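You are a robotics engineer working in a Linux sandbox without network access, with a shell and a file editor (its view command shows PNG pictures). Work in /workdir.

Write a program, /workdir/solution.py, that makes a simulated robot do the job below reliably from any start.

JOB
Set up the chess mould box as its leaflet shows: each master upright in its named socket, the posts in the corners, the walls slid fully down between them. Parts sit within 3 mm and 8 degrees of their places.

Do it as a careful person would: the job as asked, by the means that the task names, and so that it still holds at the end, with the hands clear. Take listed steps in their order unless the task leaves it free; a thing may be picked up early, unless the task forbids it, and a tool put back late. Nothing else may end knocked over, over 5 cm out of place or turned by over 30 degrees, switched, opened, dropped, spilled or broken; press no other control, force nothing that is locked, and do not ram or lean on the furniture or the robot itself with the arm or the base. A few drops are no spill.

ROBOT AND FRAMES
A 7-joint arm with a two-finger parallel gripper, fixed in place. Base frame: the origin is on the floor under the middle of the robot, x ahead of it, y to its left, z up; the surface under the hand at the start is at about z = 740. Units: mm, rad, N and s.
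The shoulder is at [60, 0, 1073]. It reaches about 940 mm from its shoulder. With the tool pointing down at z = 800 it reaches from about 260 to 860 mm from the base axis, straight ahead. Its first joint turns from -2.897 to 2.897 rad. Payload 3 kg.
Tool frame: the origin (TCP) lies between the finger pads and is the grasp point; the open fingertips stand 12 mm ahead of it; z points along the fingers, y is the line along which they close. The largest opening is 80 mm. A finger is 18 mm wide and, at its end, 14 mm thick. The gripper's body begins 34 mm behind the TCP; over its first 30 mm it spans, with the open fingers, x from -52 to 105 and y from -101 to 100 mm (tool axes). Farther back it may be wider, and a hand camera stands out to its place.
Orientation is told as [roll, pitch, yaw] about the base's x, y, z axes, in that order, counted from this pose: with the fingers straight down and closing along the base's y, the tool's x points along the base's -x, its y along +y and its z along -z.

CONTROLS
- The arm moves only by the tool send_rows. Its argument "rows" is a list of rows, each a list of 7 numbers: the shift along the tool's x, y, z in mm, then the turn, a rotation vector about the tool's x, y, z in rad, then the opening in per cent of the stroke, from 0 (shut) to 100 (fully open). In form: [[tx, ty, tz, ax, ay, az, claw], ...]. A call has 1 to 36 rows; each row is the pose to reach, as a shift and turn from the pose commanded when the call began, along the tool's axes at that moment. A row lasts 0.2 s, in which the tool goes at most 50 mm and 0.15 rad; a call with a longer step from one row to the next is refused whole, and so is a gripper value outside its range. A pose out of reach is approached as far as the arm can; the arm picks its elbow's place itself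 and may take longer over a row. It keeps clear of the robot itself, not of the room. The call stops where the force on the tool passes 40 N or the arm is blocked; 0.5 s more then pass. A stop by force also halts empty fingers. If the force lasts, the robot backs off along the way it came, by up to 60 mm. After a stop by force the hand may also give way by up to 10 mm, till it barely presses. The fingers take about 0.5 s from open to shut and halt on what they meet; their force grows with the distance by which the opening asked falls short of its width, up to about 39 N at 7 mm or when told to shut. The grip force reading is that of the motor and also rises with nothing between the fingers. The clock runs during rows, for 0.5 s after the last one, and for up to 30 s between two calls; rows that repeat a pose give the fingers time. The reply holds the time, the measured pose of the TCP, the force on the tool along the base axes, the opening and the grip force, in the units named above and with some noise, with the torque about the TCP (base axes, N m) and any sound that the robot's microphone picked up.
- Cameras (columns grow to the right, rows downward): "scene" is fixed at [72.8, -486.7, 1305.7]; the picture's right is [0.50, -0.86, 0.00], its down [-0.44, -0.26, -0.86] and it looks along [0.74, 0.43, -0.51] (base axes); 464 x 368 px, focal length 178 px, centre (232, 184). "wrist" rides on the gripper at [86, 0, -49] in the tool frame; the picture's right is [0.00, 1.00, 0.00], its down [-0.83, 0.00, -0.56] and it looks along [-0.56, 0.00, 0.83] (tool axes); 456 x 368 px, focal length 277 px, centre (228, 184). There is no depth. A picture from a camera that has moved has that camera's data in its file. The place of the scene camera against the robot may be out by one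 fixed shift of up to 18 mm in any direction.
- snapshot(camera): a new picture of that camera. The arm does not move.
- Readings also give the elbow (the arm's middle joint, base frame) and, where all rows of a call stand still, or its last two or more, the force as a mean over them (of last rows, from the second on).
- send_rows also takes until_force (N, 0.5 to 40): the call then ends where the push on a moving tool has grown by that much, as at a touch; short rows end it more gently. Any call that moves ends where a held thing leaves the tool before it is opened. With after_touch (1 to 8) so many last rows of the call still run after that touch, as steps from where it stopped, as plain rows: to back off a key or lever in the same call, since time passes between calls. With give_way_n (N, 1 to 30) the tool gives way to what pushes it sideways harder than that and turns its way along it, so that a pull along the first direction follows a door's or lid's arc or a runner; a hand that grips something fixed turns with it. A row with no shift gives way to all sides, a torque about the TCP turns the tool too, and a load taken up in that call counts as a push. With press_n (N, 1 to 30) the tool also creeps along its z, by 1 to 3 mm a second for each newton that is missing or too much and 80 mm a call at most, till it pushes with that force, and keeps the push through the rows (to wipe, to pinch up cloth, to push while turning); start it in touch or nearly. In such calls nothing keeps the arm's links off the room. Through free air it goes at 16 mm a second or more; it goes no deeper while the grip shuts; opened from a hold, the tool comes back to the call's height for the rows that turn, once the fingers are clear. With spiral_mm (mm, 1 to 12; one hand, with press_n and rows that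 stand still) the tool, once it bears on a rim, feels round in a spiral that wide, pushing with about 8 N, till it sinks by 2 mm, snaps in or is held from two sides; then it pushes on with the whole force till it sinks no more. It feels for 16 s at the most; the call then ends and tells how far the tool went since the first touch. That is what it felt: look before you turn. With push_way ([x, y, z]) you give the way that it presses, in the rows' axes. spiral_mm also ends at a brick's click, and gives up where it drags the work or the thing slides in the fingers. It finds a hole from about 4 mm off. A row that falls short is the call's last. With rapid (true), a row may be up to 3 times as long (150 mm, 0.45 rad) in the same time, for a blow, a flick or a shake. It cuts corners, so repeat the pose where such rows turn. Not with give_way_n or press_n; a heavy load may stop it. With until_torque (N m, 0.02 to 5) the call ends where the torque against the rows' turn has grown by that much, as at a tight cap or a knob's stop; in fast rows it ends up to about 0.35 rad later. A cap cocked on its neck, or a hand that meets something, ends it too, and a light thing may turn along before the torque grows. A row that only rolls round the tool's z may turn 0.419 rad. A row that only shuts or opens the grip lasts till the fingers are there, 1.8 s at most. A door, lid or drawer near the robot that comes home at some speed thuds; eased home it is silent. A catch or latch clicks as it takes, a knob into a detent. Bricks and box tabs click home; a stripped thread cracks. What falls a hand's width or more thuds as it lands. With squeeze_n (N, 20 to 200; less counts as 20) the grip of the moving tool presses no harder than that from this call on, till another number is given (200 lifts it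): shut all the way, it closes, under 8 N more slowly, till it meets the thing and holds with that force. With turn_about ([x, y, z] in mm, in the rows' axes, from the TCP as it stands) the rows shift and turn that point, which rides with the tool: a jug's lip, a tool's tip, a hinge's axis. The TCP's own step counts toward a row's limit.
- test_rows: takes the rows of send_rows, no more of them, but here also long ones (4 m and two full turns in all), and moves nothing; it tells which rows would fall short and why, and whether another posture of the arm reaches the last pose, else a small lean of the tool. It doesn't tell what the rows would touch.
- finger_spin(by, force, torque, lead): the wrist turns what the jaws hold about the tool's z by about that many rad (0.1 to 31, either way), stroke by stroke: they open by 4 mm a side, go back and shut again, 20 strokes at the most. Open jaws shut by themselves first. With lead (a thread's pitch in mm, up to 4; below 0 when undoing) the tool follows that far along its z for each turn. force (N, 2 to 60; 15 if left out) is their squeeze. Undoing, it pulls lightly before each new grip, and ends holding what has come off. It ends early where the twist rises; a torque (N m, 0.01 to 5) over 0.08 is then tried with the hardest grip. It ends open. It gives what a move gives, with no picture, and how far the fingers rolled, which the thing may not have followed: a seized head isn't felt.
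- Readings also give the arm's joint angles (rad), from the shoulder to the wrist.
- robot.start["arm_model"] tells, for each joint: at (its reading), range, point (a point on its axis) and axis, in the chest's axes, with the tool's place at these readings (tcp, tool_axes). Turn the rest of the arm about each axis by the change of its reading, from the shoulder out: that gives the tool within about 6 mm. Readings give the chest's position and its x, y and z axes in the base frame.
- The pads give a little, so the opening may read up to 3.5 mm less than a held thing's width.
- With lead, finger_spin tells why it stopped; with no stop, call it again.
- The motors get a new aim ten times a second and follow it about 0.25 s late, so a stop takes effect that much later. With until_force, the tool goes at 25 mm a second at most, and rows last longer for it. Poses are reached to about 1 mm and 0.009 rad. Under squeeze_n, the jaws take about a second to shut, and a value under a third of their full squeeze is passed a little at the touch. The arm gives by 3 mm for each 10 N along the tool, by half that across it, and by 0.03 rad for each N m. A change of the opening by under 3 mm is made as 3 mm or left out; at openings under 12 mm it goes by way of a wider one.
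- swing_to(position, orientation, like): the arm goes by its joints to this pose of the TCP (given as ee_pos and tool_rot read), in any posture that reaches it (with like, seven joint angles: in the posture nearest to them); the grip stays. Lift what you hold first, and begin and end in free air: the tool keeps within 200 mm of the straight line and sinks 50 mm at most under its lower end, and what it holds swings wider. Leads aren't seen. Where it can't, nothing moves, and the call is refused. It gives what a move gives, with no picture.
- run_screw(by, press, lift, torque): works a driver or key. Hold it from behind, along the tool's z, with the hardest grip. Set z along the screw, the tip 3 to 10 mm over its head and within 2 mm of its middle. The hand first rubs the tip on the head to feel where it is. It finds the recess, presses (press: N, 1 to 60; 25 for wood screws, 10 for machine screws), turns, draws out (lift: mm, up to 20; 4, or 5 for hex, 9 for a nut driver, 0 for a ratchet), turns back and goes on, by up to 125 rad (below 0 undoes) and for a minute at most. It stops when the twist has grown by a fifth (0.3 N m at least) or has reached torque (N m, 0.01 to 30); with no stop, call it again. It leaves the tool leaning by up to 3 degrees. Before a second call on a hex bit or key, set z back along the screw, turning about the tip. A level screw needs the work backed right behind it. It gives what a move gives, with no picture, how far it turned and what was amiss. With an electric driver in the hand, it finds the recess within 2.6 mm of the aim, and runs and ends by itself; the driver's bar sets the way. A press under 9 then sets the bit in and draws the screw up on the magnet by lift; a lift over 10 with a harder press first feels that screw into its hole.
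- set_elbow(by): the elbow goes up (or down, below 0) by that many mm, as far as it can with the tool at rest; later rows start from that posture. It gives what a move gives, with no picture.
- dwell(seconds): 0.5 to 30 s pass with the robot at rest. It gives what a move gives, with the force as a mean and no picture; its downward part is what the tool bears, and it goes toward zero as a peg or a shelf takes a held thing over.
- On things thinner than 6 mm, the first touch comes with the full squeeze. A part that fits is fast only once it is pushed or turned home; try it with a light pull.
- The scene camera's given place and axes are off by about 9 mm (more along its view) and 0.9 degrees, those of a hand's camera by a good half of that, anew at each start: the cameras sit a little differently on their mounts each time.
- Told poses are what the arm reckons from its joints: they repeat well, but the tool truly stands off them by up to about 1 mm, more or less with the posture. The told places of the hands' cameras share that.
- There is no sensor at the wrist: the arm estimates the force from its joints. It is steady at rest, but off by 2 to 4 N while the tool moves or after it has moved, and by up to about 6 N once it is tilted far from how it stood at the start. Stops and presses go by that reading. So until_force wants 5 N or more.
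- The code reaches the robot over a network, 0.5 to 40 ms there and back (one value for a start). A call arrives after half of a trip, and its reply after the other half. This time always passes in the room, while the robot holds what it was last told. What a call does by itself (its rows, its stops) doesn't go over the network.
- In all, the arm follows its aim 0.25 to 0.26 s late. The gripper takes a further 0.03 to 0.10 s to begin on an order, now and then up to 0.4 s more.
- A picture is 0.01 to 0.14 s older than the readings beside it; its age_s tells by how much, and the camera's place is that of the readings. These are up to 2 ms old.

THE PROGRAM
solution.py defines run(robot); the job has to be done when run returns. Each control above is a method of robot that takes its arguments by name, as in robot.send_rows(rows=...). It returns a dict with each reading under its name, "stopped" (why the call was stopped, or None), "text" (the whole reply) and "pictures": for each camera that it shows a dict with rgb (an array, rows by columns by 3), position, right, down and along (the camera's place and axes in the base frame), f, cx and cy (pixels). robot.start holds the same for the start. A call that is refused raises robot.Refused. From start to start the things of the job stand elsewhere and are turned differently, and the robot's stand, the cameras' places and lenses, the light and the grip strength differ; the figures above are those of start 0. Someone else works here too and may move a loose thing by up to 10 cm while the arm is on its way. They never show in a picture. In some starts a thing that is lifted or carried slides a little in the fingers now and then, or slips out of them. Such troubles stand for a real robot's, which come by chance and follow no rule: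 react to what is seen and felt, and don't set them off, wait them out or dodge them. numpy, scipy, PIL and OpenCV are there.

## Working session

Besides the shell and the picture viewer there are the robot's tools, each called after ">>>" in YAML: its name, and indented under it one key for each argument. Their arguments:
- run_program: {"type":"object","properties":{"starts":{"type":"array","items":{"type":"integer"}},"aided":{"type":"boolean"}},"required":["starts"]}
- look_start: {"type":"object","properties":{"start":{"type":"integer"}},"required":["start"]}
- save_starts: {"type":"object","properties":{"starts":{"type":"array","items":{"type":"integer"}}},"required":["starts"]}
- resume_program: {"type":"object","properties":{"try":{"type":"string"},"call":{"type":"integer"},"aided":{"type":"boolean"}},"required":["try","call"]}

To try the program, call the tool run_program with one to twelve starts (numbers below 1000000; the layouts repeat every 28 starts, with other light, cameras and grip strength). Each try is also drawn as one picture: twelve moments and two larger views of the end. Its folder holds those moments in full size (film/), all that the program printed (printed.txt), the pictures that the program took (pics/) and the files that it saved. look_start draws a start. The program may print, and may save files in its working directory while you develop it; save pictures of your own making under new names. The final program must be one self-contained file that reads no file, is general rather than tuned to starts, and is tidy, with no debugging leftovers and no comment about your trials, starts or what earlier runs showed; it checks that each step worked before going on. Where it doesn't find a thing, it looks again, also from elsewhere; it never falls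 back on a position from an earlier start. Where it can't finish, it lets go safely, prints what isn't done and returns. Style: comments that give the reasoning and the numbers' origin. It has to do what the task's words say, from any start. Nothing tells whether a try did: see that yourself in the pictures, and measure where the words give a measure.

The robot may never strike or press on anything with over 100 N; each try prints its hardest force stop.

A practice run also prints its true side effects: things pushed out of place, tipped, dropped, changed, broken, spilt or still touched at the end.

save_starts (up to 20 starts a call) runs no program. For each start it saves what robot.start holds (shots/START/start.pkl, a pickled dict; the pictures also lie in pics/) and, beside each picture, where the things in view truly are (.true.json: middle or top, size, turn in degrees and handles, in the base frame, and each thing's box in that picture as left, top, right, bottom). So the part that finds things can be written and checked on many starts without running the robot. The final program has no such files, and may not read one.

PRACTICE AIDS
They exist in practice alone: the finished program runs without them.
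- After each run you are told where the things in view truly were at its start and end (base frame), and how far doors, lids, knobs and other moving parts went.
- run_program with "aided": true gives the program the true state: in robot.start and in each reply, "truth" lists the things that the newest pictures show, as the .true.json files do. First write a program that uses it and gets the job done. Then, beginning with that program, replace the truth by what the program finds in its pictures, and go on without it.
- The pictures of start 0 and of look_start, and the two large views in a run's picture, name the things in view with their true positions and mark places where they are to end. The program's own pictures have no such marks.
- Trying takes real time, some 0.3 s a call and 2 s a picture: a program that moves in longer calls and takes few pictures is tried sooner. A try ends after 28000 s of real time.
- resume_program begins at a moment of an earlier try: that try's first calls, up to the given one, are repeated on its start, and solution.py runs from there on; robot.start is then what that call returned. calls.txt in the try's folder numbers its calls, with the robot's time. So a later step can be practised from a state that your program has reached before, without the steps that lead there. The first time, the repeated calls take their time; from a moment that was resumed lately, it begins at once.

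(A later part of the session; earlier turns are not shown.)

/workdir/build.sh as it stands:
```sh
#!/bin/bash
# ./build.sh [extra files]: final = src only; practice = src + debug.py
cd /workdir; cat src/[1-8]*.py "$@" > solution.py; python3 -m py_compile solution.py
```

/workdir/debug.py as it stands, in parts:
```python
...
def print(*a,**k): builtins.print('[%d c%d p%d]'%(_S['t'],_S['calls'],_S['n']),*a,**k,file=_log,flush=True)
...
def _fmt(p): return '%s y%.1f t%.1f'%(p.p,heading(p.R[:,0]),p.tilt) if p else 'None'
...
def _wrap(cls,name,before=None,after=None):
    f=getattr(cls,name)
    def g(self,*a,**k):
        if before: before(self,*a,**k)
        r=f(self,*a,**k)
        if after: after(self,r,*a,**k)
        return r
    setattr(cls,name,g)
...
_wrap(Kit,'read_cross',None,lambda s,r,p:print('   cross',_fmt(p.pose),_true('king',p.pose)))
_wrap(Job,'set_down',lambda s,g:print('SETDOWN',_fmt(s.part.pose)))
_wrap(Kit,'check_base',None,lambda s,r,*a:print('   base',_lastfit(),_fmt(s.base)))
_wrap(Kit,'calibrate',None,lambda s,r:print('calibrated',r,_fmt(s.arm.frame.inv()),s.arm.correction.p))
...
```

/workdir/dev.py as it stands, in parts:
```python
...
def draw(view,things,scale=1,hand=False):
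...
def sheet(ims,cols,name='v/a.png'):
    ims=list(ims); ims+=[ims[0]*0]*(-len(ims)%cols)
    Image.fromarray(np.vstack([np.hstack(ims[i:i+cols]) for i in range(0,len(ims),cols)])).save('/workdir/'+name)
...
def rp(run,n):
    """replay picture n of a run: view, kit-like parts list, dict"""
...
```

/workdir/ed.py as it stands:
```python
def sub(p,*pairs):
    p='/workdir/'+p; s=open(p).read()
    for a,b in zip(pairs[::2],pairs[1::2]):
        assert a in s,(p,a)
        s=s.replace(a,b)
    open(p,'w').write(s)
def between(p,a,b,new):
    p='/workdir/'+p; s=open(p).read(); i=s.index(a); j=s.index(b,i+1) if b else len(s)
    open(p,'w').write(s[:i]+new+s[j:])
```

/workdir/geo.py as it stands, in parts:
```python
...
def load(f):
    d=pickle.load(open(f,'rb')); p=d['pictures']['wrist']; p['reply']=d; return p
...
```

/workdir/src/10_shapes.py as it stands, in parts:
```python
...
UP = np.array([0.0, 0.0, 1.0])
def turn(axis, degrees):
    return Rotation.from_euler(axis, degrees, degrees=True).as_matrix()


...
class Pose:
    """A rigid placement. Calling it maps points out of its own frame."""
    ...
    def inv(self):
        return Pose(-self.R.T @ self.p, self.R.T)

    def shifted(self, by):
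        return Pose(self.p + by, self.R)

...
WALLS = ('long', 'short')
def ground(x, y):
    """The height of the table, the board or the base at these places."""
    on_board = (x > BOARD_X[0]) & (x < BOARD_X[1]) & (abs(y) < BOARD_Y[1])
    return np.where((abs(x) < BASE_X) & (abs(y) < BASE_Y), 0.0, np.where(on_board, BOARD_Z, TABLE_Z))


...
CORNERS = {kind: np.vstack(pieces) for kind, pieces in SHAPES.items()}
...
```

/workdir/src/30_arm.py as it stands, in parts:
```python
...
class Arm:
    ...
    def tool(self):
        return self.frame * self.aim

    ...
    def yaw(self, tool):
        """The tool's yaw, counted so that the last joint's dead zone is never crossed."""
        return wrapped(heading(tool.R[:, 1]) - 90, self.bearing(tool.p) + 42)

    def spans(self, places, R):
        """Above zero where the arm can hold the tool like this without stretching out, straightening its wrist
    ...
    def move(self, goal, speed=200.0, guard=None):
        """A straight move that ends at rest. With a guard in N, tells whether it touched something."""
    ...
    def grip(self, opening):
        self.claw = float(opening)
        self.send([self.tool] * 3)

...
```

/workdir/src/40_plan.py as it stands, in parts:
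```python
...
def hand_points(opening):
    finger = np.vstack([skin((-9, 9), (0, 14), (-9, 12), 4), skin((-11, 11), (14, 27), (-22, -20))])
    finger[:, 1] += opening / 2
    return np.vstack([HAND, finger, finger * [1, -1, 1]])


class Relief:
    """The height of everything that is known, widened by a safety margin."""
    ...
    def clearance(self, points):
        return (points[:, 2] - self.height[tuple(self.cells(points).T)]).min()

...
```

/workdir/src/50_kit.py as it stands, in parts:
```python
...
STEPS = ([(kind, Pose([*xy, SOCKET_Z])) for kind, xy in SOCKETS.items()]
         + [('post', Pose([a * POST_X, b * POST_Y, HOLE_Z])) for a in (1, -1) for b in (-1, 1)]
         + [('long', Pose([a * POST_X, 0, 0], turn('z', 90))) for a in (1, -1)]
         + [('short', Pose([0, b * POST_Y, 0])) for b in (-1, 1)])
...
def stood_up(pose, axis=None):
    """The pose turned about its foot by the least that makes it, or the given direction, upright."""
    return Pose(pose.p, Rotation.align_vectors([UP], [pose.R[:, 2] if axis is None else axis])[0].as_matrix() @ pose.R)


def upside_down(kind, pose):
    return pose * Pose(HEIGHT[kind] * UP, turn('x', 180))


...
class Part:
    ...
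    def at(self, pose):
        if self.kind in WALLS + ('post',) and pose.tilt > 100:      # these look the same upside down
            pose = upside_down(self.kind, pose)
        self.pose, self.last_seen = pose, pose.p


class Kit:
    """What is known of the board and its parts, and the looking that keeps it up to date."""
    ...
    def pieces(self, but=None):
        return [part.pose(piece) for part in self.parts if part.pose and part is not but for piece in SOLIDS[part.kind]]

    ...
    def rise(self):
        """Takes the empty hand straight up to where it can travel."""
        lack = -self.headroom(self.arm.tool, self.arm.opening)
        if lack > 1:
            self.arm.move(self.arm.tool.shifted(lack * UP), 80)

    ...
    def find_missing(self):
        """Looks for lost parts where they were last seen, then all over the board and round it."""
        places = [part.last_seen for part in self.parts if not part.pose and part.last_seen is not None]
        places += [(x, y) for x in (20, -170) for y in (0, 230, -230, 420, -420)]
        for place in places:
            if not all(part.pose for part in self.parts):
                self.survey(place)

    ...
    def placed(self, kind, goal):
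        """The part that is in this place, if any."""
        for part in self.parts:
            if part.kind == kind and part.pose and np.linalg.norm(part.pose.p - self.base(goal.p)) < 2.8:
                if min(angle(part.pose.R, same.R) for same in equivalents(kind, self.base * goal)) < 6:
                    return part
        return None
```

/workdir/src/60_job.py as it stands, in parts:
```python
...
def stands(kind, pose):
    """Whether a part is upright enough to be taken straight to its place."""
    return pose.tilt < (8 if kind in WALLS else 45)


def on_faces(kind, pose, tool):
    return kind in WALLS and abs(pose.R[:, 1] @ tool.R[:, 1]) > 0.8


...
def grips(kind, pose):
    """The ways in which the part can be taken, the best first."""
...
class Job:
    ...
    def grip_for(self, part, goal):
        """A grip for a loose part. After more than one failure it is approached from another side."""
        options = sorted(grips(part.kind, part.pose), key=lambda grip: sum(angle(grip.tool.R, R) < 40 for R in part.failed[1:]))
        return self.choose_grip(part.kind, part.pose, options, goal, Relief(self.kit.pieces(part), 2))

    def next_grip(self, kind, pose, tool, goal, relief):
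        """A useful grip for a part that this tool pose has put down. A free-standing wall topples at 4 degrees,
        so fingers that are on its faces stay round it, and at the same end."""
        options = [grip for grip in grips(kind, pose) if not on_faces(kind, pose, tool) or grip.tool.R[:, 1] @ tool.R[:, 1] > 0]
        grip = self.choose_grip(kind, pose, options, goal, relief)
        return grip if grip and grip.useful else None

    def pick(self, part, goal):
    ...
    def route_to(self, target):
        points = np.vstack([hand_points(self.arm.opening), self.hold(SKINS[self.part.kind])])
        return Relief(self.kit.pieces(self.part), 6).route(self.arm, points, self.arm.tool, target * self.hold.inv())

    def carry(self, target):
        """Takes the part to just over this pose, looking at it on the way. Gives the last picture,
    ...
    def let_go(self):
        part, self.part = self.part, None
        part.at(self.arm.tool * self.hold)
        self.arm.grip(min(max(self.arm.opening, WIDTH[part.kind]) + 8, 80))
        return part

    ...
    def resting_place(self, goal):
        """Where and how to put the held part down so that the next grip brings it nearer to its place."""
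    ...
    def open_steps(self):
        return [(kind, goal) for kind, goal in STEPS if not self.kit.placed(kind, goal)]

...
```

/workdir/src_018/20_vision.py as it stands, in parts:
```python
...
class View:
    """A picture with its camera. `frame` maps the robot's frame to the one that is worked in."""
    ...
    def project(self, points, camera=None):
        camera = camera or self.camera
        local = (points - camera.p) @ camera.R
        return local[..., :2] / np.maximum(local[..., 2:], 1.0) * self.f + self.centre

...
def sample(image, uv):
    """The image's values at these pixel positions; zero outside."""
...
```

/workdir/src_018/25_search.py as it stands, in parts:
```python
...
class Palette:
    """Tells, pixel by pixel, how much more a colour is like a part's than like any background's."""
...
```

```bash
cd /workdir && ls runs | tail -20; grep -n "c4[3-9][0-9] \|c5[0-2][0-9] " runs/018_start7/log.txt | cut -c1-190 | head -50; sed -n 440,456p runs/018_start7/calls.txt | cut -c1-200; ls runs/018_start7 | grep -v pkl
```

```text
012_start20
012_start24
012_start26
012_start4
012_start7
013_start14
014_start14
015_start14
015_start2
016_start13
016_start2
016_start21
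016_start4
017_start13
018_start11
018_start13
018_start14
018_start2
018_start20
018_start7
190:[643 c437 p164]    gripped 4.8 yaw 0 tilt 22 q0.91 d[ 0.5  0.  -0. ]  (true-est [-1.8  0.9 -0.4] y0 t0)
191:[646 c439 p165]    hold True q0.91 d[ 0.5  0.  -0. ] at [   2. -324.    3.]  (true-est [-1.8  0.1 -0.4] y0 t0)
192:[649 c441 p166]    hold True q0.91 d[ 0.5  0.  -0. ] at [ -28. -297.    3.]  (true-est [-2.   0.3  0. ] y0 t0)
193:[651 c443 p167]    hold True q0.91 d[ 0.5  0.  -0. ] at [ -58. -268.    2.]  (true-est [-1.7  0.2 -0.6] y0 t1)
194:[654 c444 p167]       stop: stopped in row 9: the held thing left the tool; the commanded pose is now t [0.0, -0.1, 1.1] 0.0
195:[654 c444 p167] the part slipped out of the fingers; looking again
196:[659 c448 p168]    base q0.79 d[ 0.  -0.9  0. ] [-0.7 -0.3  0. ] y0.0 t0.0
197:[659 c448 p168] SURVEY [-108. -267.   71.]
198:[665 c452 p170]    seek long [ -58.7 -272.    -5.5] y-18.7 t92.5  (true-est [-1.5  1.4  0. ] y0 t92)
199:[665 c452 p170] PICK long [ -58.7 -272.    -5.5] y-18.7 t92.5
200:[665 c452 p170] there is no way to grip the long; looking again
201:[669 c454 p171]    base q0.79 d[0.3 0.2 0. ] [-0.4 -0.1  0. ] y-0.0 t0.0
202:[669 c454 p171] SURVEY [-140. -179.  225.]
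203:[679 c460 p174] PICK long [ -59.7 -271.5   -4.1] y-18.5 t93.2
204:[679 c460 p174] there is no way to grip the long; looking again
205:[683 c462 p175]    base q0.75 d[-0.1  0.3  0. ] [-0.5  0.2  0. ] y0.0 t0.0
206:[683 c462 p175] SURVEY [-172.  -91.  225.]
207:[693 c468 p178] PICK long [ -59.7 -271.5   -4.1] y-18.5 t93.2
208:[693 c468 p178] there is no way to grip the long; looking again
209:[697 c470 p179]    base q0.79 d[-0. -0.  0.] [-0.5  0.2  0. ] y0.0 t0.0
210:[697 c470 p179] SURVEY [-204.   -2.  225.]
211:[707 c476 p182] PICK long [ -59.7 -271.5   -4.1] y-18.5 t93.2
212:[707 c476 p182] there is no way to grip the long; looking again
213:[711 c478 p183]    base q0.79 d[ 0. -0.  0.] [-0.5  0.1  0. ] y-0.0 t0.0
214:[711 c478 p183] SURVEY [-236.   86.  225.]
215:[721 c484 p186] PICK long [ -59.7 -271.5   -4.1] y-18.5 t93.2
216:[721 c484 p186] there is no way to grip the long; looking again
217:[725 c486 p187]    base q0.76 d[-0.3 -0.2  0. ] [-0.9 -0.   0. ] y-0.0 t0.0
218:[725 c486 p187] SURVEY [-268.  174.  226.]
219:[739 c492 p189] PICK long [ -59.7 -271.5   -4.1] y-18.5 t93.2
220:[739 c492 p189] there is no way to grip the long; looking again
221:[748 c496 p190]    base q0.78 d[0.3 0.  0. ] [-0.6  0.   0. ] y-0.0 t0.0
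222:[748 c496 p190] SURVEY [-376.  469.  247.]
223:[748 c496 p190] PICK long [ -59.7 -271.5   -4.1] y-18.5 t93.2
224:[748 c496 p190] there is no way to grip the long; looking again
225:[749 c498 p191]    base q0.76 d[-0.1 -0.   0. ] [-0.6  0.   0. ] y0.0 t0.0
226:[749 c498 p191] SURVEY [-94.   0. 215.]
227:[759 c504 p194] PICK long [ -59.7 -271.5   -4.1] y-18.5 t93.2
228:[759 c504 p194] there is no way to grip the long; looking again
229:[763 c506 p195]    base q0.78 d[ 0.  -0.1  0. ] [-0.6 -0.1  0. ] y-0.0 t0.0
230:[763 c506 p195] SURVEY [-126.   88.  225.]
231:[773 c512 p198] PICK long [ -59.7 -271.5   -4.1] y-18.5 t93.2
232:[773 c512 p198] there is no way to grip the long; looking again
233:[776 c514 p199]    base q0.77 d[-0.1 -0.   0. ] [-0.7 -0.1  0. ] y-0.0 t0.0
234:[776 c514 p199] SURVEY [-158.  177.  225.]
235:[787 c520 p202] PICK long [ -59.7 -271.5   -4.1] y-18.5 t93.2
236:[787 c520 p202] there is no way to grip the long; looking again
237:[790 c522 p203]    base q0.77 d[ 0.1 -0.   0. ] [-0.5 -0.1  0. ] y-0.0 t0.0
238:[790 c522 p203] SURVEY [-190.  265.  225.]
239:[801 c528 p206] PICK long [ -59.7 -271.5   -4.1] y-18.5 t93.2
440 649.1 s send_rows
441 649.2 s snapshot
442 651.7 s send_rows
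443 651.8 s snapshot
444 654.0 s send_rows
445 655.1 s send_rows
446 656.6 s send_rows
447 659.3 s send_rows
448 659.3 s snapshot
449 661.9 s send_rows
450 661.9 s snapshot
451 665.1 s send_rows
452 665.1 s snapshot
453 669.4 s send_rows
454 669.4 s snapshot
455 671.5 s send_rows
456 671.5 s snapshot
calls.txt
film
film.png
log.txt
pics
printed.txt
solution.py
```

```bash
cd /workdir && cat > mkres.py <<'EOF'
"""mkres.py RUN PIC -> res.py : practice harness that seeds the kit from a saved picture's state (for resume_program)"""
import sys,pickle,glob,numpy as np
d=pickle.load(open(sorted(glob.glob(f'/workdir/runs/{sys.argv[1]}*/p{int(sys.argv[2]):03d}.pkl'),key=len)[0],'rb'))
L=lambda p:p and (np.array(p[0]).tolist(),np.array(p[1]).tolist())
st=dict(frame=L(d['frame']),corr=L(d['corr']),grey=np.array(d['grey']).tolist(),base=L(d['base']),parts=[L(p) for k,p in d['parts']])
open('/workdir/res.py','w').write(f'''
_ST={st!r}
_fb=Kit.find_board
def _seed(self):
    Kit.find_board=_fb
    self.arm.frame,self.arm.correction,self.base=Pose(*_ST['frame']),Pose(*_ST['corr']),Pose(*_ST['base'])
    fake=View(dict(position=[0,0,0],right=[1,0,0],down=[0,1,0],along=[0,0,1],f=1,cx=0,cy=0,rgb=np.ones((99,99,3))*_ST['grey'])); fake.project=lambda p:np.zeros((len(p),2))+50
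    self.palette=Palette(fake,Pose())
    for p,q in zip(self.parts,_ST['parts']):
        if q: p.at(Pose(*q))
Kit.find_board=_seed
Kit.take_stock=lambda self: (_scenario(_S['job']) if '_scenario' in globals() else None, self.find_missing())
''')
print('calls',d['calls'],'held',d['held'],'opening',d['opening'])
EOF
python3 mkres.py 018_start7 171
python3 - <<'EOF'
from ed import *
sub('debug.py',"_wrap(Job,'set_down',lambda s,g:print('SETDOWN',_fmt(s.part.pose)))","_wrap(Job,'set_down',lambda s,g:print('SETDOWN',_fmt(s.part.pose)))\n_wrap(Job,'resting_place',None,lambda s,r,g:print('   spot',_fmt(r),'tool yaw %.0f tilt %.0f'%(s.arm.yaw(r*s.hold.inv()),180-(r*s.hold.inv()).tilt)))")
EOF
./build.sh debug.py res.py; python3 - <<'EOF'
from dev import *
v,parts,d=rp('018_start7',169); v2,parts2,d2=rp('018_start7',171); v3,_,_=rp('018_start7',170)
sheet([draw(v,[(k,p) for k,p in parts2 if p],1),draw(v3,[(k,p) for k,p in parts2 if p],1)],2)
EOF
```

```text
calls 454 held None opening 12.8
```

View /workdir/v/a.png

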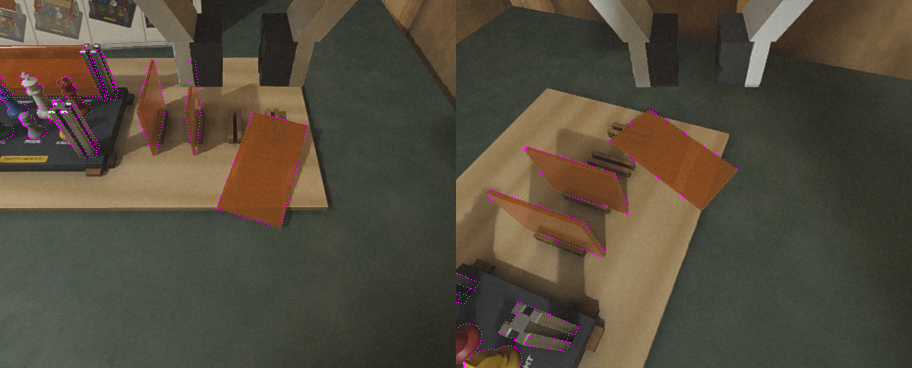

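```bash
cd /workdir && cat >> dev.py <<'EOF'

def state(run,n):
    """an offline Job with the state saved with picture n"""
    class R: start=dict(ee_pos=[400,0,1000],tool_rot=[0,0,0],opening=80)
    v,parts,d=rp(run,n); job=Job(R); job.arm.frame=Pose(*d['frame']); job.arm.aim=job.arm.frame.inv()*Pose(*d['aim']); job.arm.opening=d['opening']; job.kit.base=Pose(*d['base'])
    for q,(k,p) in zip(job.kit.parts,parts):
        if p: q.at(p)
    if d['held'] is not None: job.part=job.kit.parts[d['held']]; job.hold=Pose(*d['hold']); job.taken=job.arm.tool.R
    return job
def plan(job,part,goal,o=''):
    arm,kit,kind=job.arm,job.kit,part.kind; g=None; t=time.time()
    for step in range(6):
        g=g or job.grip_for(part,goal)
        if not g: o+=' NOGRIP'; break
        o+=' grip(y%.0f t%.0f%s)'%(arm.yaw(g.tool),180-g.tool.tilt,'' if g.useful else '!')
        if g.useful and stands(kind,part.pose): o+=' OK'; break
        pose=upside_down(kind,part.pose) if kind in WALLS and part.pose.R[:,2]@g.tool.R[:,2]>.1 else part.pose
        job.part=part; job.hold=g.tool.inv()*pose; job.taken=g.tool.R; arm.aim=arm.frame.inv()*g.tool; arm.opening=g.width
        try: spot=job.resting_place(goal)
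        except Trouble: o+=' NOSPOT'; break
        r=job.route_to(spot.shifted(6*UP)); tool=spot*job.hold.inv()
        o+=' ->(%.0f,%.0f t%.0f tool y%.0f t%.0f zmax%.0f)'%(*spot.p[:2],spot.tilt,arm.yaw(tool),180-tool.tilt,max((q*job.hold)(CORNERS[kind])[:,2].min() for q in r))
        part.at(spot if spot.tilt>30 else stood_up(spot)); g=job.next_grip(kind,part.pose,tool,goal,Relief(kit.pieces(part),2)) if on_faces(kind,spot,tool) else None
    return o+' %.0fs'%(time.time()-t)
EOF
python3 - <<'EOF'
from dev import *
job=state('018_start7',171); kind,goal=job.open_steps()[0]
part=[p for p in job.kit.parts if p.kind=='long' and p.pose.tilt>50][0]
print(kind,part.pose.p,part.pose.R)
rel=Relief(job.kit.pieces(part),2)
for g in grips('long',part.pose): print(g.tool.p,round(job.arm.yaw(g.tool)),round(180-g.tool.tilt),job.arm.spans(g.tool.p,g.tool.R),rel.clearance(g.tool(hand_points(80))))
print(plan(job,part,goal))
EOF
```

```text
long [ -58.68 -271.98   -5.53] [[ 0.94 -0.12 -0.31]
 [-0.32 -0.01 -0.95]
 [ 0.11  0.99 -0.04]]
[ -72.46 -309.02    4.87] -18 22 24.427141551216003 -20.299285332235925
[ -72.46 -309.02    4.87] 162 9 -43.23056631835402 -21.212997143828133
[ -72.22 -309.01    2.97] -18 7 0.6832840271625855 -21.449496846594926
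[ -72.22 -309.01    2.97] 162 7 -16.030926528419286 -21.449496846594926
[ -95.99 -301.08    2.01] -18 22 21.33928385206206 -12.471711910085794
[ -48.93 -316.97    7.74] 162 9 -64.53975064364761 -14.096604644078234
[ -95.75 -301.07    0.1 ] -18 7 21.15296053803354 -21.64751846699847
[ -48.69 -316.96    5.83] 162 7 -20.044300770254267 -21.655628428736605
[ -53.63 -315.38    7.17] -18 22 20.019268861323553 -24.422608905410485
[ -91.28 -302.67    2.58] 162 9 -26.337856737625657 -26.05679775269985
[ -53.4  -315.37    5.26] -18 7 -15.879112193458468 -21.824695706306905
[ -91.05 -302.66    0.68] 162 7 -17.5949039113828 -21.74131818192646
[-114.81 -294.72   -0.28] -18 22 19.11208384092589 -0.5099843737275123
[ -30.1  -323.32   10.03] 162 9 -81.73164476517502 -9.253269428272922
[-114.58 -294.71   -2.19] -18 7 32.41641584882207 -0.5403412764383262
[ -29.87 -323.31    8.13] 162 7 -36.798908714282334 -19.362746508274526
 NOGRIP 0s
```

```bash
cd /workdir && grep -n "PICK" runs/018_start7/log.txt | head -12 | cut -c1-120; grep "PICK" runs/018_start14/log.txt | cut -c1-120; grep -B8 -A14 "slipped out" runs/018_start20/log.txt | cut -c1-170; grep "calibrated" runs/018*/log.txt | cut -c1-130
```

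```text
14:[54 c31 p16] PICK queen [ 14.8 147.2 -16. ] y-57.1 t0.0
25:[91 c54 p24] PICK king [ -0.6 290.3 -16. ] y-2.2 t0.0
40:[145 c95 p38] PICK bishop [ -0.1 225.1 -16. ] y60.4 t0.0
52:[179 c118 p46] PICK knight [-63.5 301.4 -16. ] y63.5 t0.0
67:[228 c150 p58] PICK pawn [-59.9 155.3 -16. ] y-175.3 t0.0
77:[260 c172 p65] PICK rook [-75.1 225.1 -16. ] y-163.4 t0.0
88:[294 c197 p73] PICK post [ 84.8 150.2 -16. ] y180.0 t0.0
103:[351 c234 p86] PICK post [ 84.7 205.2 -16. ] y0.2 t0.0
115:[401 c266 p96] PICK post [ 84.7 260.2 -16. ] y90.2 t0.0
133:[465 c307 p112] PICK post [ 84.7 315.3 -16. ] y0.5 t0.0
146:[501 c332 p121] PICK long [   0.7 -271.6  -16. ] y-0.1 t1.3
189:[632 c429 p161] PICK long [   0.7 -326.   -16. ] y-0.1 t0.7
[57 c31 p16] PICK queen [ -9.1 147.1 -16. ] y-23.1 t0.0
[94 c54 p24] PICK king [  1.4 277.2 -16. ] y-19.8 t0.0
[147 c91 p38] PICK bishop [ -0.1 225.4 -16. ] y-44.2 t0.0
[181 c114 p46] PICK knight [-75.2 290.2 -16. ] y2.3 t0.0
[232 c147 p58] PICK pawn [-74.9 160.2 -16. ] y90.5 t0.0
[263 c167 p65] PICK rook [-75.1 225.  -16. ] y0.8 t0.0
[296 c191 p73] PICK post [ 85.  150.3 -16. ] y90.1 t0.0
[352 c226 p85] PICK post [ 84.9 205.3 -16. ] y-89.8 t0.0
[395 c254 p94] PICK post [ 84.9 260.3 -16. ] y-89.9 t0.0
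[456 c295 p110] PICK post [ 84.8 315.4 -16. ] y90.4 t0.0
[493 c321 p119] PICK long [   0.8 -270.8  -16. ] y-0.0 t0.8
[600 c396 p148] PICK long [   0.7 -325.8  -16. ] y-0.0 t0.5
[671 c449 p168] PICK short [   0.4 -160.7  -16. ] y0.2 t0.6
[710 c480 p179] PICK short [   0.6 -215.4  -16. ] y0.1 t0.1
[496 c328 p124]    gripped 4.8 yaw 0 tilt 0 q0.82 d[-1.1 -0.3 -0. ]  (true-est [ 0.6 -0.2  0.5] y0 t0)
[499 c330 p125] the long has moved in the fingers
[499 c330 p125]    hold False q0.91 d[-1.   0.2  1.1] at [  -2. -270.  -25.]  (true-est [-2.3  0.6  9.9] y0 t0)
[499 c330 p125] SETDOWN [  -2.4 -270.3  -25.3] y0.1 t3.1
[502 c332 p126]    hold True q0.75 d[ 0.4  0.  -0.6] at [  -2. -270.    3.]  (true-est [-2.4 -0.1 10.3] y0 t0)
[507 c336 p127]    hold True q0.76 d[ 0.7 -0.1  0.2] at [ -42. -282.    2.]  (true-est [-3.1 -0.1  9.9] y0 t3)
[510 c338 p128]    hold True q0.69 d[0.5 0.1 0.7] at [ -86. -291.    2.]  (true-est [-3.1 -0.1  9.9] y0 t3)
[512 c339 p128]       stop: stopped in row 8: the held thing left the tool; the commanded pose is now t [1.1, 0.3, -1.3] 0.0
[512 c339 p128] the part slipped out of the fingers; looking again
[518 c343 p129]    base q0.75 d[-0.1 -0.3  0. ] [-0.2 -0.6  0. ] y0.1 t0.0
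[518 c343 p129] SURVEY [-160. -302.   84.]
[529 c349 p132]    seek long [-136.5 -302.2  -16.8] y-0.1 t6.2  (true-est [0.1 1.2 0.5] y0 t6)
[529 c349 p132] PICK long [  -0.3 -325.9  -16. ] y0.2 t0.4
[539 c356 p135]    gripped 4.8 yaw 0 tilt 0 q0.83 d[-1.1  0.  -0. ]  (true-est [1.1 0.5 0.5] y0 t0)
[541 c358 p136]    hold True q0.83 d[-1.1  0.  -0. ] at [   1. -325.    2.]  (true-est [-0.1  0.3  0.6] y0 t0)
[545 c361 p137]    hold True q0.83 d[-1.1  0.  -0. ] at [  30. -312.    1.]  (true-est [-0.4  0.4  0.2] y0 t0)
[549 c364 p138]    hold True q0.83 d[-1.1  0.  -0. ] at [ -17. -271.    2.]  (true-est [-0.3 -0.3 -0. ] y0 t0)
[552 c366 p139]    hold True q0.83 d[-1.1  0.  -0. ] at [ -64. -256.    2.]  (true-est [-0.8  0.2  0.7] y0 t0)
[555 c368 p140]    hold True q0.83 d[-1.1  0.  -0. ] at [-111. -240.    2.]  (true-est [-0.9  0.2  0.4] y0 t0)
[560 c371 p141]    hold True q0.83 d[-1.1  0.  -0. ] at [-158. -224.  -10.]  (true-est [-0.9 -0.   0.6] y0 t0)
[563 c373 p142]    hold True q0.83 d[-1.1  0.  -0. ] at [-160. -165.  -10.]  (true-est [-0.1  0.3  0.7] y0 t0)
[568 c376 p143]    hold True q0.83 d[-1.1  0.  -0. ] at [-160. -107.    1.]  (true-est [-1.   0.2  0.2] y0 t0)
[571 c378 p144]    hold True q0.83 d[-1.1  0.  -0. ] at [-162.  -48.    2.]  (true-est [-0.3  0.1  0.6] y0 t0)
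runs/018_start11/log.txt:[23 c15 p8] calibrated True [668.1 335.7 764.6] y45.0 t0.1 [ 0.4 -0.2 -3.5]
runs/018_start13/log.txt:[24 c15 p8] calibrated True [704.4 300.3 764.5] y44.8 t0.1 [ 3.2  3.9 13.3]
runs/018_start14/log.txt:[24 c15 p8] calibrated True [ 659.8 -135.4  764.9] y-0.1 t0.0 [3.8 3.8 0.5]
runs/018_start2/log.txt:[22 c15 p8] calibrated True [632.8 371.6 764.4] y45.0 t0.0 [-3.3  2.2  7.1]
runs/018_start20/log.txt:[23 c15 p8] calibrated True [ 660.  -185.5  764.4] y-0.1 t0.0 [-2.9  1.1 -1.1]
runs/018_start7/log.txt:[22 c15 p8] calibrated True [ 661.  -285.6  765.1] y-0.1 t0.2 [ 4.  -1.7 -1.1]
```

```bash
cd /workdir && cat > scen.py <<'EOF'

def _drop(job,x,y,yaw,tilt,axis='x',lift=3):
    """practice: lay the next part down so that it topples"""
    arm,kit=job.arm,job.kit
    kind,goal=job.open_steps()[0]; in_place=[kit.placed(*s) for s in STEPS]
    part=min([p for p in kit.parts if p.kind==kind and p.pose and p not in in_place],key=lambda p:np.linalg.norm(p.pose.p))
    job.pick(part,goal)
    R0=(arm.tool*job.hold).R; R=turn('z',yaw)@turn(axis,tilt)@R0
    job.carry(Pose([x,y,ground(x,y)+lift-(CORNERS[kind]@R.T)[:,2].min()],R))
    p=job.let_go(); arm.grip(80); arm.move(arm.tool*Pose([0,0,-40]),150); kit.rise(); p.pose=None
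    print('SCENARIO dropped',kind)
def _stop_after(n):
    f=Job.open_steps
    Job.open_steps=lambda s:[st for st in f(s) if any(st[1] is t[1] for t in STEPS[:n])]
EOF
cat > s1.py <<'EOF'
def _scenario(job):
    _stop_after(12); _drop(job,-230,-250,0,20)
EOF
python3 mkres.py 018_start7 162; ./build.sh debug.py res.py scen.py s1.py; sed -n 426,431p runs/018_start7/calls.txt
```

```text
calls 432 held None opening 26.8
426 629.5 s send_rows
427 631.0 s send_rows
428 632.7 s send_rows
429 632.7 s snapshot
430 633.9 s send_rows
431 638.0 s send_rows
```

>>> resume_program:
  try: "018_start7"
  call: 429
  aided: true

```text
start 7: the program ran to its end; ended at 1474 s after 455 calls; force stops 0; side effects: none; picture: runs/019_start7/film.png
truly, at the start (base frame, mm): blue bishop master middle [660.0, -60.0, 775.0], turned -90.0 degrees; white king master middle [660.0, 5.0, 782.0], turned -90.0 degrees; red queen master middle [675.0, -138.0, 779.0], turned 2.0 degrees; green rook master middle [585.0, -60.0, 771.0], turned -90.0 degrees; grey pawn master middle [600.0, -130.0, 768.0], turned 147.0 degrees; yellow knight master middle [597.0, 16.0, 774.0], turned -27.0 degrees; slotted corner post middle [745.0, -135.0, 793.0], turned -90.0 degrees; slotted corner post middle [745.0, -80.0, 793.0], turned -90.0 degrees; slotted corner post middle [745.0, -25.0, 793.0], turned -90.0 degrees; slotted corner post middle [745.0, 30.0, 793.0], turned -90.0 degrees; long mould wall middle [660.0, -610.0, 788.0], turned 0.0 degrees; long mould wall middle [660.0, -555.0, 788.0], turned 0.0 degrees; short mould wall middle [660.0, -500.0, 788.0], turned 0.0 degrees; short mould wall middle [660.0, -445.0, 788.0], turned 0.0 degrees
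truly, at the end (base frame, mm): blue bishop master middle [682.0, -239.0, 786.0], turned -110.0 degrees; white king master middle [682.0, -285.0, 793.0], turned -88.0 degrees; red queen master middle [682.0, -331.0, 790.0], turned 5.0 degrees; green rook master middle [638.0, -238.0, 782.0], turned -92.0 degrees; grey pawn master middle [638.0, -285.0, 779.0], turned 145.0 degrees; yellow knight master middle [638.0, -330.0, 785.0], turned -90.0 degrees; slotted corner post middle [716.0, -366.0, 797.0], turned 180.0 degrees; slotted corner post middle [716.0, -202.0, 797.0], turned 0.0 degrees; slotted corner post middle [603.0, -367.0, 797.0], turned 0.0 degrees; slotted corner post middle [603.0, -203.0, 797.0], turned -90.0 degrees; long mould wall middle [390.0, -562.0, 742.0], turned -106.0 degrees; long mould wall middle [716.0, -284.0, 804.0], turned -90.0 degrees; short mould wall middle [660.0, -500.0, 788.0], turned 0.0 degrees; short mould wall middle [660.0, -445.0, 788.0], turned 0.0 degrees
```

```bash
cd /workdir; grep -v "hold True" runs/019_start7/log.txt | cut -c1-180 | head -70
```

```text
[0 c0 p0] PICK long [   0.7 -326.   -16. ] y-0.1 t0.7
[644 c8 p3]    gripped 4.8 yaw -0 tilt 22 q0.92 d[ 0.8  0.3 -0. ]  (true-est [-2.2  0.9 -0.4] y0 t0)
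[652 c14 p6] the long has moved in the fingers
[652 c14 p6]    hold False q0.92 d[ 1.  -0.1  2.1] at [-111. -303.  -16.]  (true-est [-1.2  1.2  0.1] y0 t0)
[658 c18 p6] SCENARIO dropped long
[658 c18 p6] SURVEY [-111. -303.  -16.]
[663 c22 p8]    seek long [-112.  -384.9  -14.1] y179.8 t88.2  (true-est [-0.5  1.3 -1.3] y-179 t90)
[663 c22 p8] PICK long [-112.  -384.9  -14.1] y179.8 t88.2
[679 c31 p10]    gripped 76.8 yaw -1 tilt 15 q0.64 d[ 0.7 -0.   0. ]  (true-est [-0.2  0.6 -1.2] y179 t90)
[679 c31 p10] SETDOWN [-111.7 -386.2  -14.1] y-179.2 t88.2
[679 c31 p10]    spot [-180.  -292.    51.5] y-177.8 t90.0 tool yaw -182 tilt 75
[725 c53 p18]       stop: stopped in row 5: the force on the tool changed by as much as was asked; th [-0.4, 5.0, 1.4] 76.8
[725 c53 p18]    lower left -0.0
[727 c55 p18] SURVEY [-180. -292.   51.]
[733 c57 p18] the arm fell short; looking again
[742 c61 p19]    base q0.77 d[ 0.2 -0.6  0. ] [-0.5  0.   0. ] y0.0 t0.0
[742 c61 p19] SURVEY [-186. -267.  190.]
[753 c67 p22]    seek long [-101.5 -294.3   -9.3] y-1.4 t91.0  (true-est [-1.   1.7 -0.2] y-179 t90)
[753 c67 p22] PICK long [-101.5 -294.3   -9.3] y-1.4 t91.0
[769 c76 p24]    gripped 76.8 yaw -1 tilt 21 q0.52 d[ 1.2 -0.7  0. ]  (true-est [-3.2  0.7 -0.1] y-179 t90)
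[769 c76 p24] SETDOWN [-100.2 -296.3   -9.3] y-1.6 t91.0
[769 c76 p24]    spot [-180.  -340.    51.5] y-8.7 t90.0 tool yaw -182 tilt 75
[810 c95 p31]       WRIST [-1.281, 0.84, 0.159, 1.726, 1.735, 1.019, 0.572]
[811 c96 p31]       WRIST [-1.283, 0.862, 0.148, 1.686, 1.717, 1.026, 0.583]
[811 c97 p32] the long has moved in the fingers
[811 c97 p32]    hold False q0.21 d[0.1 0.2 0.4] at [-178. -340.   29.]  (true-est [-1.7  1.1 31.6] y132 t90)
[811 c97 p32] SETDOWN [-178.2 -339.9   28.7] y-88.6 t90.3
[811 c97 p32]    spot [-180.  -340.    51.5] y7.4 t90.0 tool yaw -182 tilt 75
[816 c98 p32]       WRIST [-1.283, 0.796, 0.15, 1.723, 1.71, 1.023, 0.618]
[819 c101 p34]       WRIST [-1.286, 0.845, 0.148, 1.696, 1.716, 1.033, 0.599]
[819 c101 p34]    lower left -15.3
[820 c102 p34]       WRIST [-1.286, 0.845, 0.148, 1.696, 1.716, 1.033, 0.599]
[822 c103 p34] SURVEY [-180. -340.   51.]
[828 c105 p34] the arm fell short; looking again
[837 c109 p35]    base q0.75 d[-0.  -0.2  0. ] [-0.6 -0.2  0. ] y0.0 t0.0
[837 c109 p35] SURVEY [-179. -235.  190.]
[847 c115 p38]    seek long [-205.8 -263.   -21.2] y-7.1 t90.9  (true-est [-0.8  0.9 -1. ] y-179 t90)
[847 c115 p38] PICK long [-205.8 -263.   -21.2] y-7.1 t90.9
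[863 c123 p40] the long is not between the fingers; looking again
[868 c126 p41]    base q0.78 d[0.2 0.1 0. ] [-0.4 -0.1  0. ] y-0.0 t0.0
[868 c126 p41] SURVEY [-210. -304.   -9.]
[879 c132 p44]    seek long [-215.7 -342.2  -23.7] y173.0 t88.3  (true-est [-0.5  1.8 -0.3] y0 t90)
[879 c132 p44] PICK long [-215.7 -342.2  -23.7] y173.0 t88.3
[879 c132 p44] there is no way to grip the long; looking again
[884 c134 p45]    base q0.75 d[-0.   0.2  0. ] [-0.4  0.1  0. ] y0.0 t0.0
[884 c134 p45] SURVEY [-242. -216.  225.]
[895 c140 p48] PICK long [-215.6 -342.2  -23.3] y173.0 t88.6
[895 c140 p48] there is no way to grip the long; looking again
[898 c142 p49]    base q0.78 d[-0.1 -0.1  0. ] [-0.5  0.1  0. ] y0.0 t0.0
[898 c142 p49] SURVEY [-275. -127.  225.]
[909 c148 p52] PICK knight [-19.8 -45.1  -5. ] y2.7 t0.0
[909 c148 p52] there is no way to grip the knight; looking again
[912 c150 p53]    base q0.79 d[-0.1 -0.1  0. ] [-0.7 -0.   0. ] y0.0 t0.0
[912 c150 p53] SURVEY [-307.  -39.  225.]
[923 c156 p56] PICK long [-215.1 -341.9  -22.2] y172.3 t88.5
[937 c164 p58] the long is not between the fingers; looking again
[943 c167 p59]    base q0.76 d[0.3 0.3 0. ] [-0.4  0.3  0. ] y-0.0 t0.0
[943 c167 p59] SURVEY [-211. -306.   -9.]
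[955 c173 p62]    seek long [-206.6 -267.2  -21.2] y-7.2 t91.5  (true-est [-1.1  1.1 -0.6] y-179 t90)
[955 c173 p62] PICK long [-206.6 -267.2  -21.2] y-7.2 t91.5
[955 c173 p62] there is no way to grip the long; looking again
[959 c175 p63]    base q0.79 d[-0.2 -0.3  0. ] [-0.5  0.1  0. ] y0.0 t0.0
[959 c175 p63] SURVEY [-243. -218.  225.]
[970 c181 p66] PICK long [-206.2 -267.2  -21.3] y-7.1 t91.5
[970 c181 p66] there is no way to grip the long; looking again
[974 c183 p67]    base q0.79 d[-0.1 -0.   0. ] [-0.6  0.   0. ] y0.0 t0.0
[974 c183 p67] SURVEY [-275. -129.  225.]
[984 c189 p70] PICK knight [-19.9 -45.   -5. ] y1.9 t0.0
[984 c189 p70] there is no way to grip the knight; looking again
[988 c191 p71]    base q0.80 d[0.2 0.  0. ] [-0.5  0.1  0. ] y0.0 t0.0
```

```bash
cd /workdir && sed -n '/c31 p10/,/c61 p19/p' runs/019_start7/log.txt | cut -c1-170; python3 - <<'EOF'
from dev import *
ims=[]
for n in (10,11,15,18,31,32):
    v,parts,d=rp('019_start7',n); ims.append(draw(v,[(k,p) for k,p in parts if p and k=='long'],1))
sheet(ims,3)
EOF
```

```text
[679 c31 p10]    gripped 76.8 yaw -1 tilt 15 q0.64 d[ 0.7 -0.   0. ]  (true-est [-0.2  0.6 -1.2] y179 t90)
[679 c31 p10] SETDOWN [-111.7 -386.2  -14.1] y-179.2 t88.2
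[679 c31 p10]    spot [-180.  -292.    51.5] y-177.8 t90.0 tool yaw -182 tilt 75
[689 c33 p11]    hold True q0.40 d[-0.6  0.3  0.4] at [-112. -387.    3.]  (true-est [-0.4  0.8 -0.7] y-179 t90)
[692 c35 p12]    hold True q0.45 d[-1.3  0.1  2.9] at [-154. -355.    4.]  (true-est [-0.4  1.  -0.7] y-179 t90)
[697 c38 p13]    hold True q0.49 d[-0.4  0.7 -0.5] at [-196. -322.   -7.]  (true-est [ 0.1  0.5 -0.1] y-179 t90)
[701 c40 p14]    hold True q0.52 d[ 0.9 -0.   0.3] at [-196. -322.   46.]  (true-est [-0.5  0.5 -0.8] y179 t90)
[707 c43 p15]    hold True q0.47 d[-0.2 -0.2  0.8] at [-230. -303.   47.]  (true-est [-0.5  1.  -0.2] y-179 t90)
[712 c46 p16]    hold True q0.46 d[ 0.6 -1.1  0.7] at [-230. -263.   51.]  (true-est [-0.7  0.7 -0.5] y-179 t90)
[717 c49 p17]    hold True q0.43 d[-0.4 -0.9 -0. ] at [-197. -243.   57.]  (true-est [-0.1  0.  -0.4] y-178 t90)
[723 c52 p18]    hold True q0.17 d[-0.3  0.2  0.1] at [-180. -292.   58.]  (true-est [-1.   0.2 -0.6] y147 t90)
[725 c53 p18]       stop: stopped in row 5: the force on the tool changed by as much as was asked; th [-0.4, 5.0, 1.4] 76.8
[725 c53 p18]    lower left -0.0
[727 c55 p18] SURVEY [-180. -292.   51.]
[733 c57 p18] the arm fell short; looking again
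[742 c61 p19]    base q0.77 d[ 0.2 -0.6  0. ] [-0.5  0.   0. ] y0.0 t0.0
```

View /workdir/v/a.png

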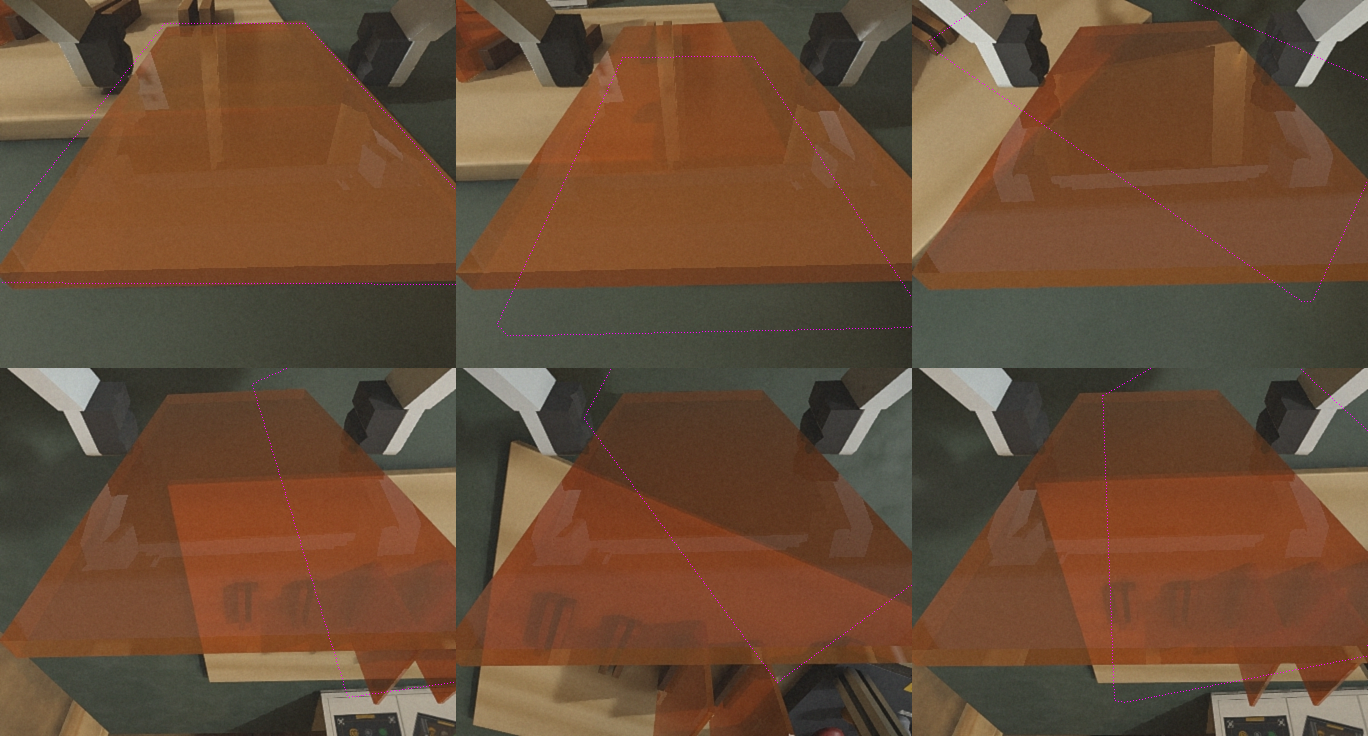

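```bash
cd /workdir
python3 - <<'EOF'
from dev import *
ims=[]
for n in (9,10,15,24,39,40):
    v,parts,d=rp('019_start7',n); ims.append(np.hstack([draw(v,[(k,p) for k,p in parts if p and k=='long'],1),np.dstack([v.looks_like['long'][::-1,::-1]*255]*3).astype(np.uint8)]))
    g=d['grey']; w=[p for k,p in parts if k=='long' and p and p.tilt>50][0]
    c=sample(cv2.GaussianBlur(v.rgb,(0,0),2),v.project(w(np.array([[x,0,39] for x in (-50,-25,0,25,50)]))))
    r,gg,b=np.log((c+10)/(g+10)).T; print(n,np.c_[r-gg,b-gg,(r+gg+b)/3].round(2).tolist())
sheet([cv2.resize(i,None,fx=.7,fy=.7) for i in ims],2)
EOF
```

```text
9 [[0.47999998927116394, -0.6700000166893005, 0.019999999552965164], [0.47999998927116394, -0.699999988079071, 0.07000000029802322], [0.49000000953674316, -0.7099999785423279, 0.05999999865889549], [0.49000000953674316, -0.6200000047683716, -0.03999999910593033], [0.46000000834465027, -0.550000011920929, 0.019999999552965164]]
10 [[0.44999998807907104, -0.5799999833106995, -0.09000000357627869], [0.4399999976158142, -0.5400000214576721, -0.10000000149011612], [0.4399999976158142, -0.5699999928474426, -0.09000000357627869], [0.5299999713897705, -0.5899999737739563, -0.05000000074505806], [0.47999998927116394, -0.5899999737739563, -0.019999999552965164]]
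15 [[0.17000000178813934, -0.30000001192092896, 0.49000000953674316], [0.4300000071525574, -0.36000001430511475, -0.10999999940395355], [0.4000000059604645, -0.44999998807907104, -0.07999999821186066], [0.4399999976158142, -0.5, -0.10000000149011612], [0.4399999976158142, -0.4699999988079071, -0.09000000357627869]]
24 [[0.4699999988079071, -0.6000000238418579, -0.07000000029802322], [0.5199999809265137, -0.5799999833106995, -0.09000000357627869], [0.5099999904632568, -0.5400000214576721, -0.12999999523162842], [0.49000000953674316, -0.550000011920929, -0.17000000178813934], [0.5, -0.550000011920929, -0.1599999964237213]]
39 [[0.3499999940395355, -0.5199999809265137, -0.029999999329447746], [0.36000001430511475, -0.5899999737739563, -0.07000000029802322], [0.3700000047683716, -0.5899999737739563, -0.05999999865889549], [0.3700000047683716, -0.5799999833106995, -0.07000000029802322], [0.3700000047683716, -0.5699999928474426, -0.05999999865889549]]
40 [[0.3400000035762787, -0.5199999809265137, 0.009999999776482582], [0.3499999940395355, -0.5099999904632568, -0.05000000074505806], [0.3499999940395355, -0.49000000953674316, -0.09000000357627869], [0.3400000035762787, -0.47999998927116394, -0.10000000149011612], [0.3400000035762787, -0.46000000834465027, -0.10000000149011612]]
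```

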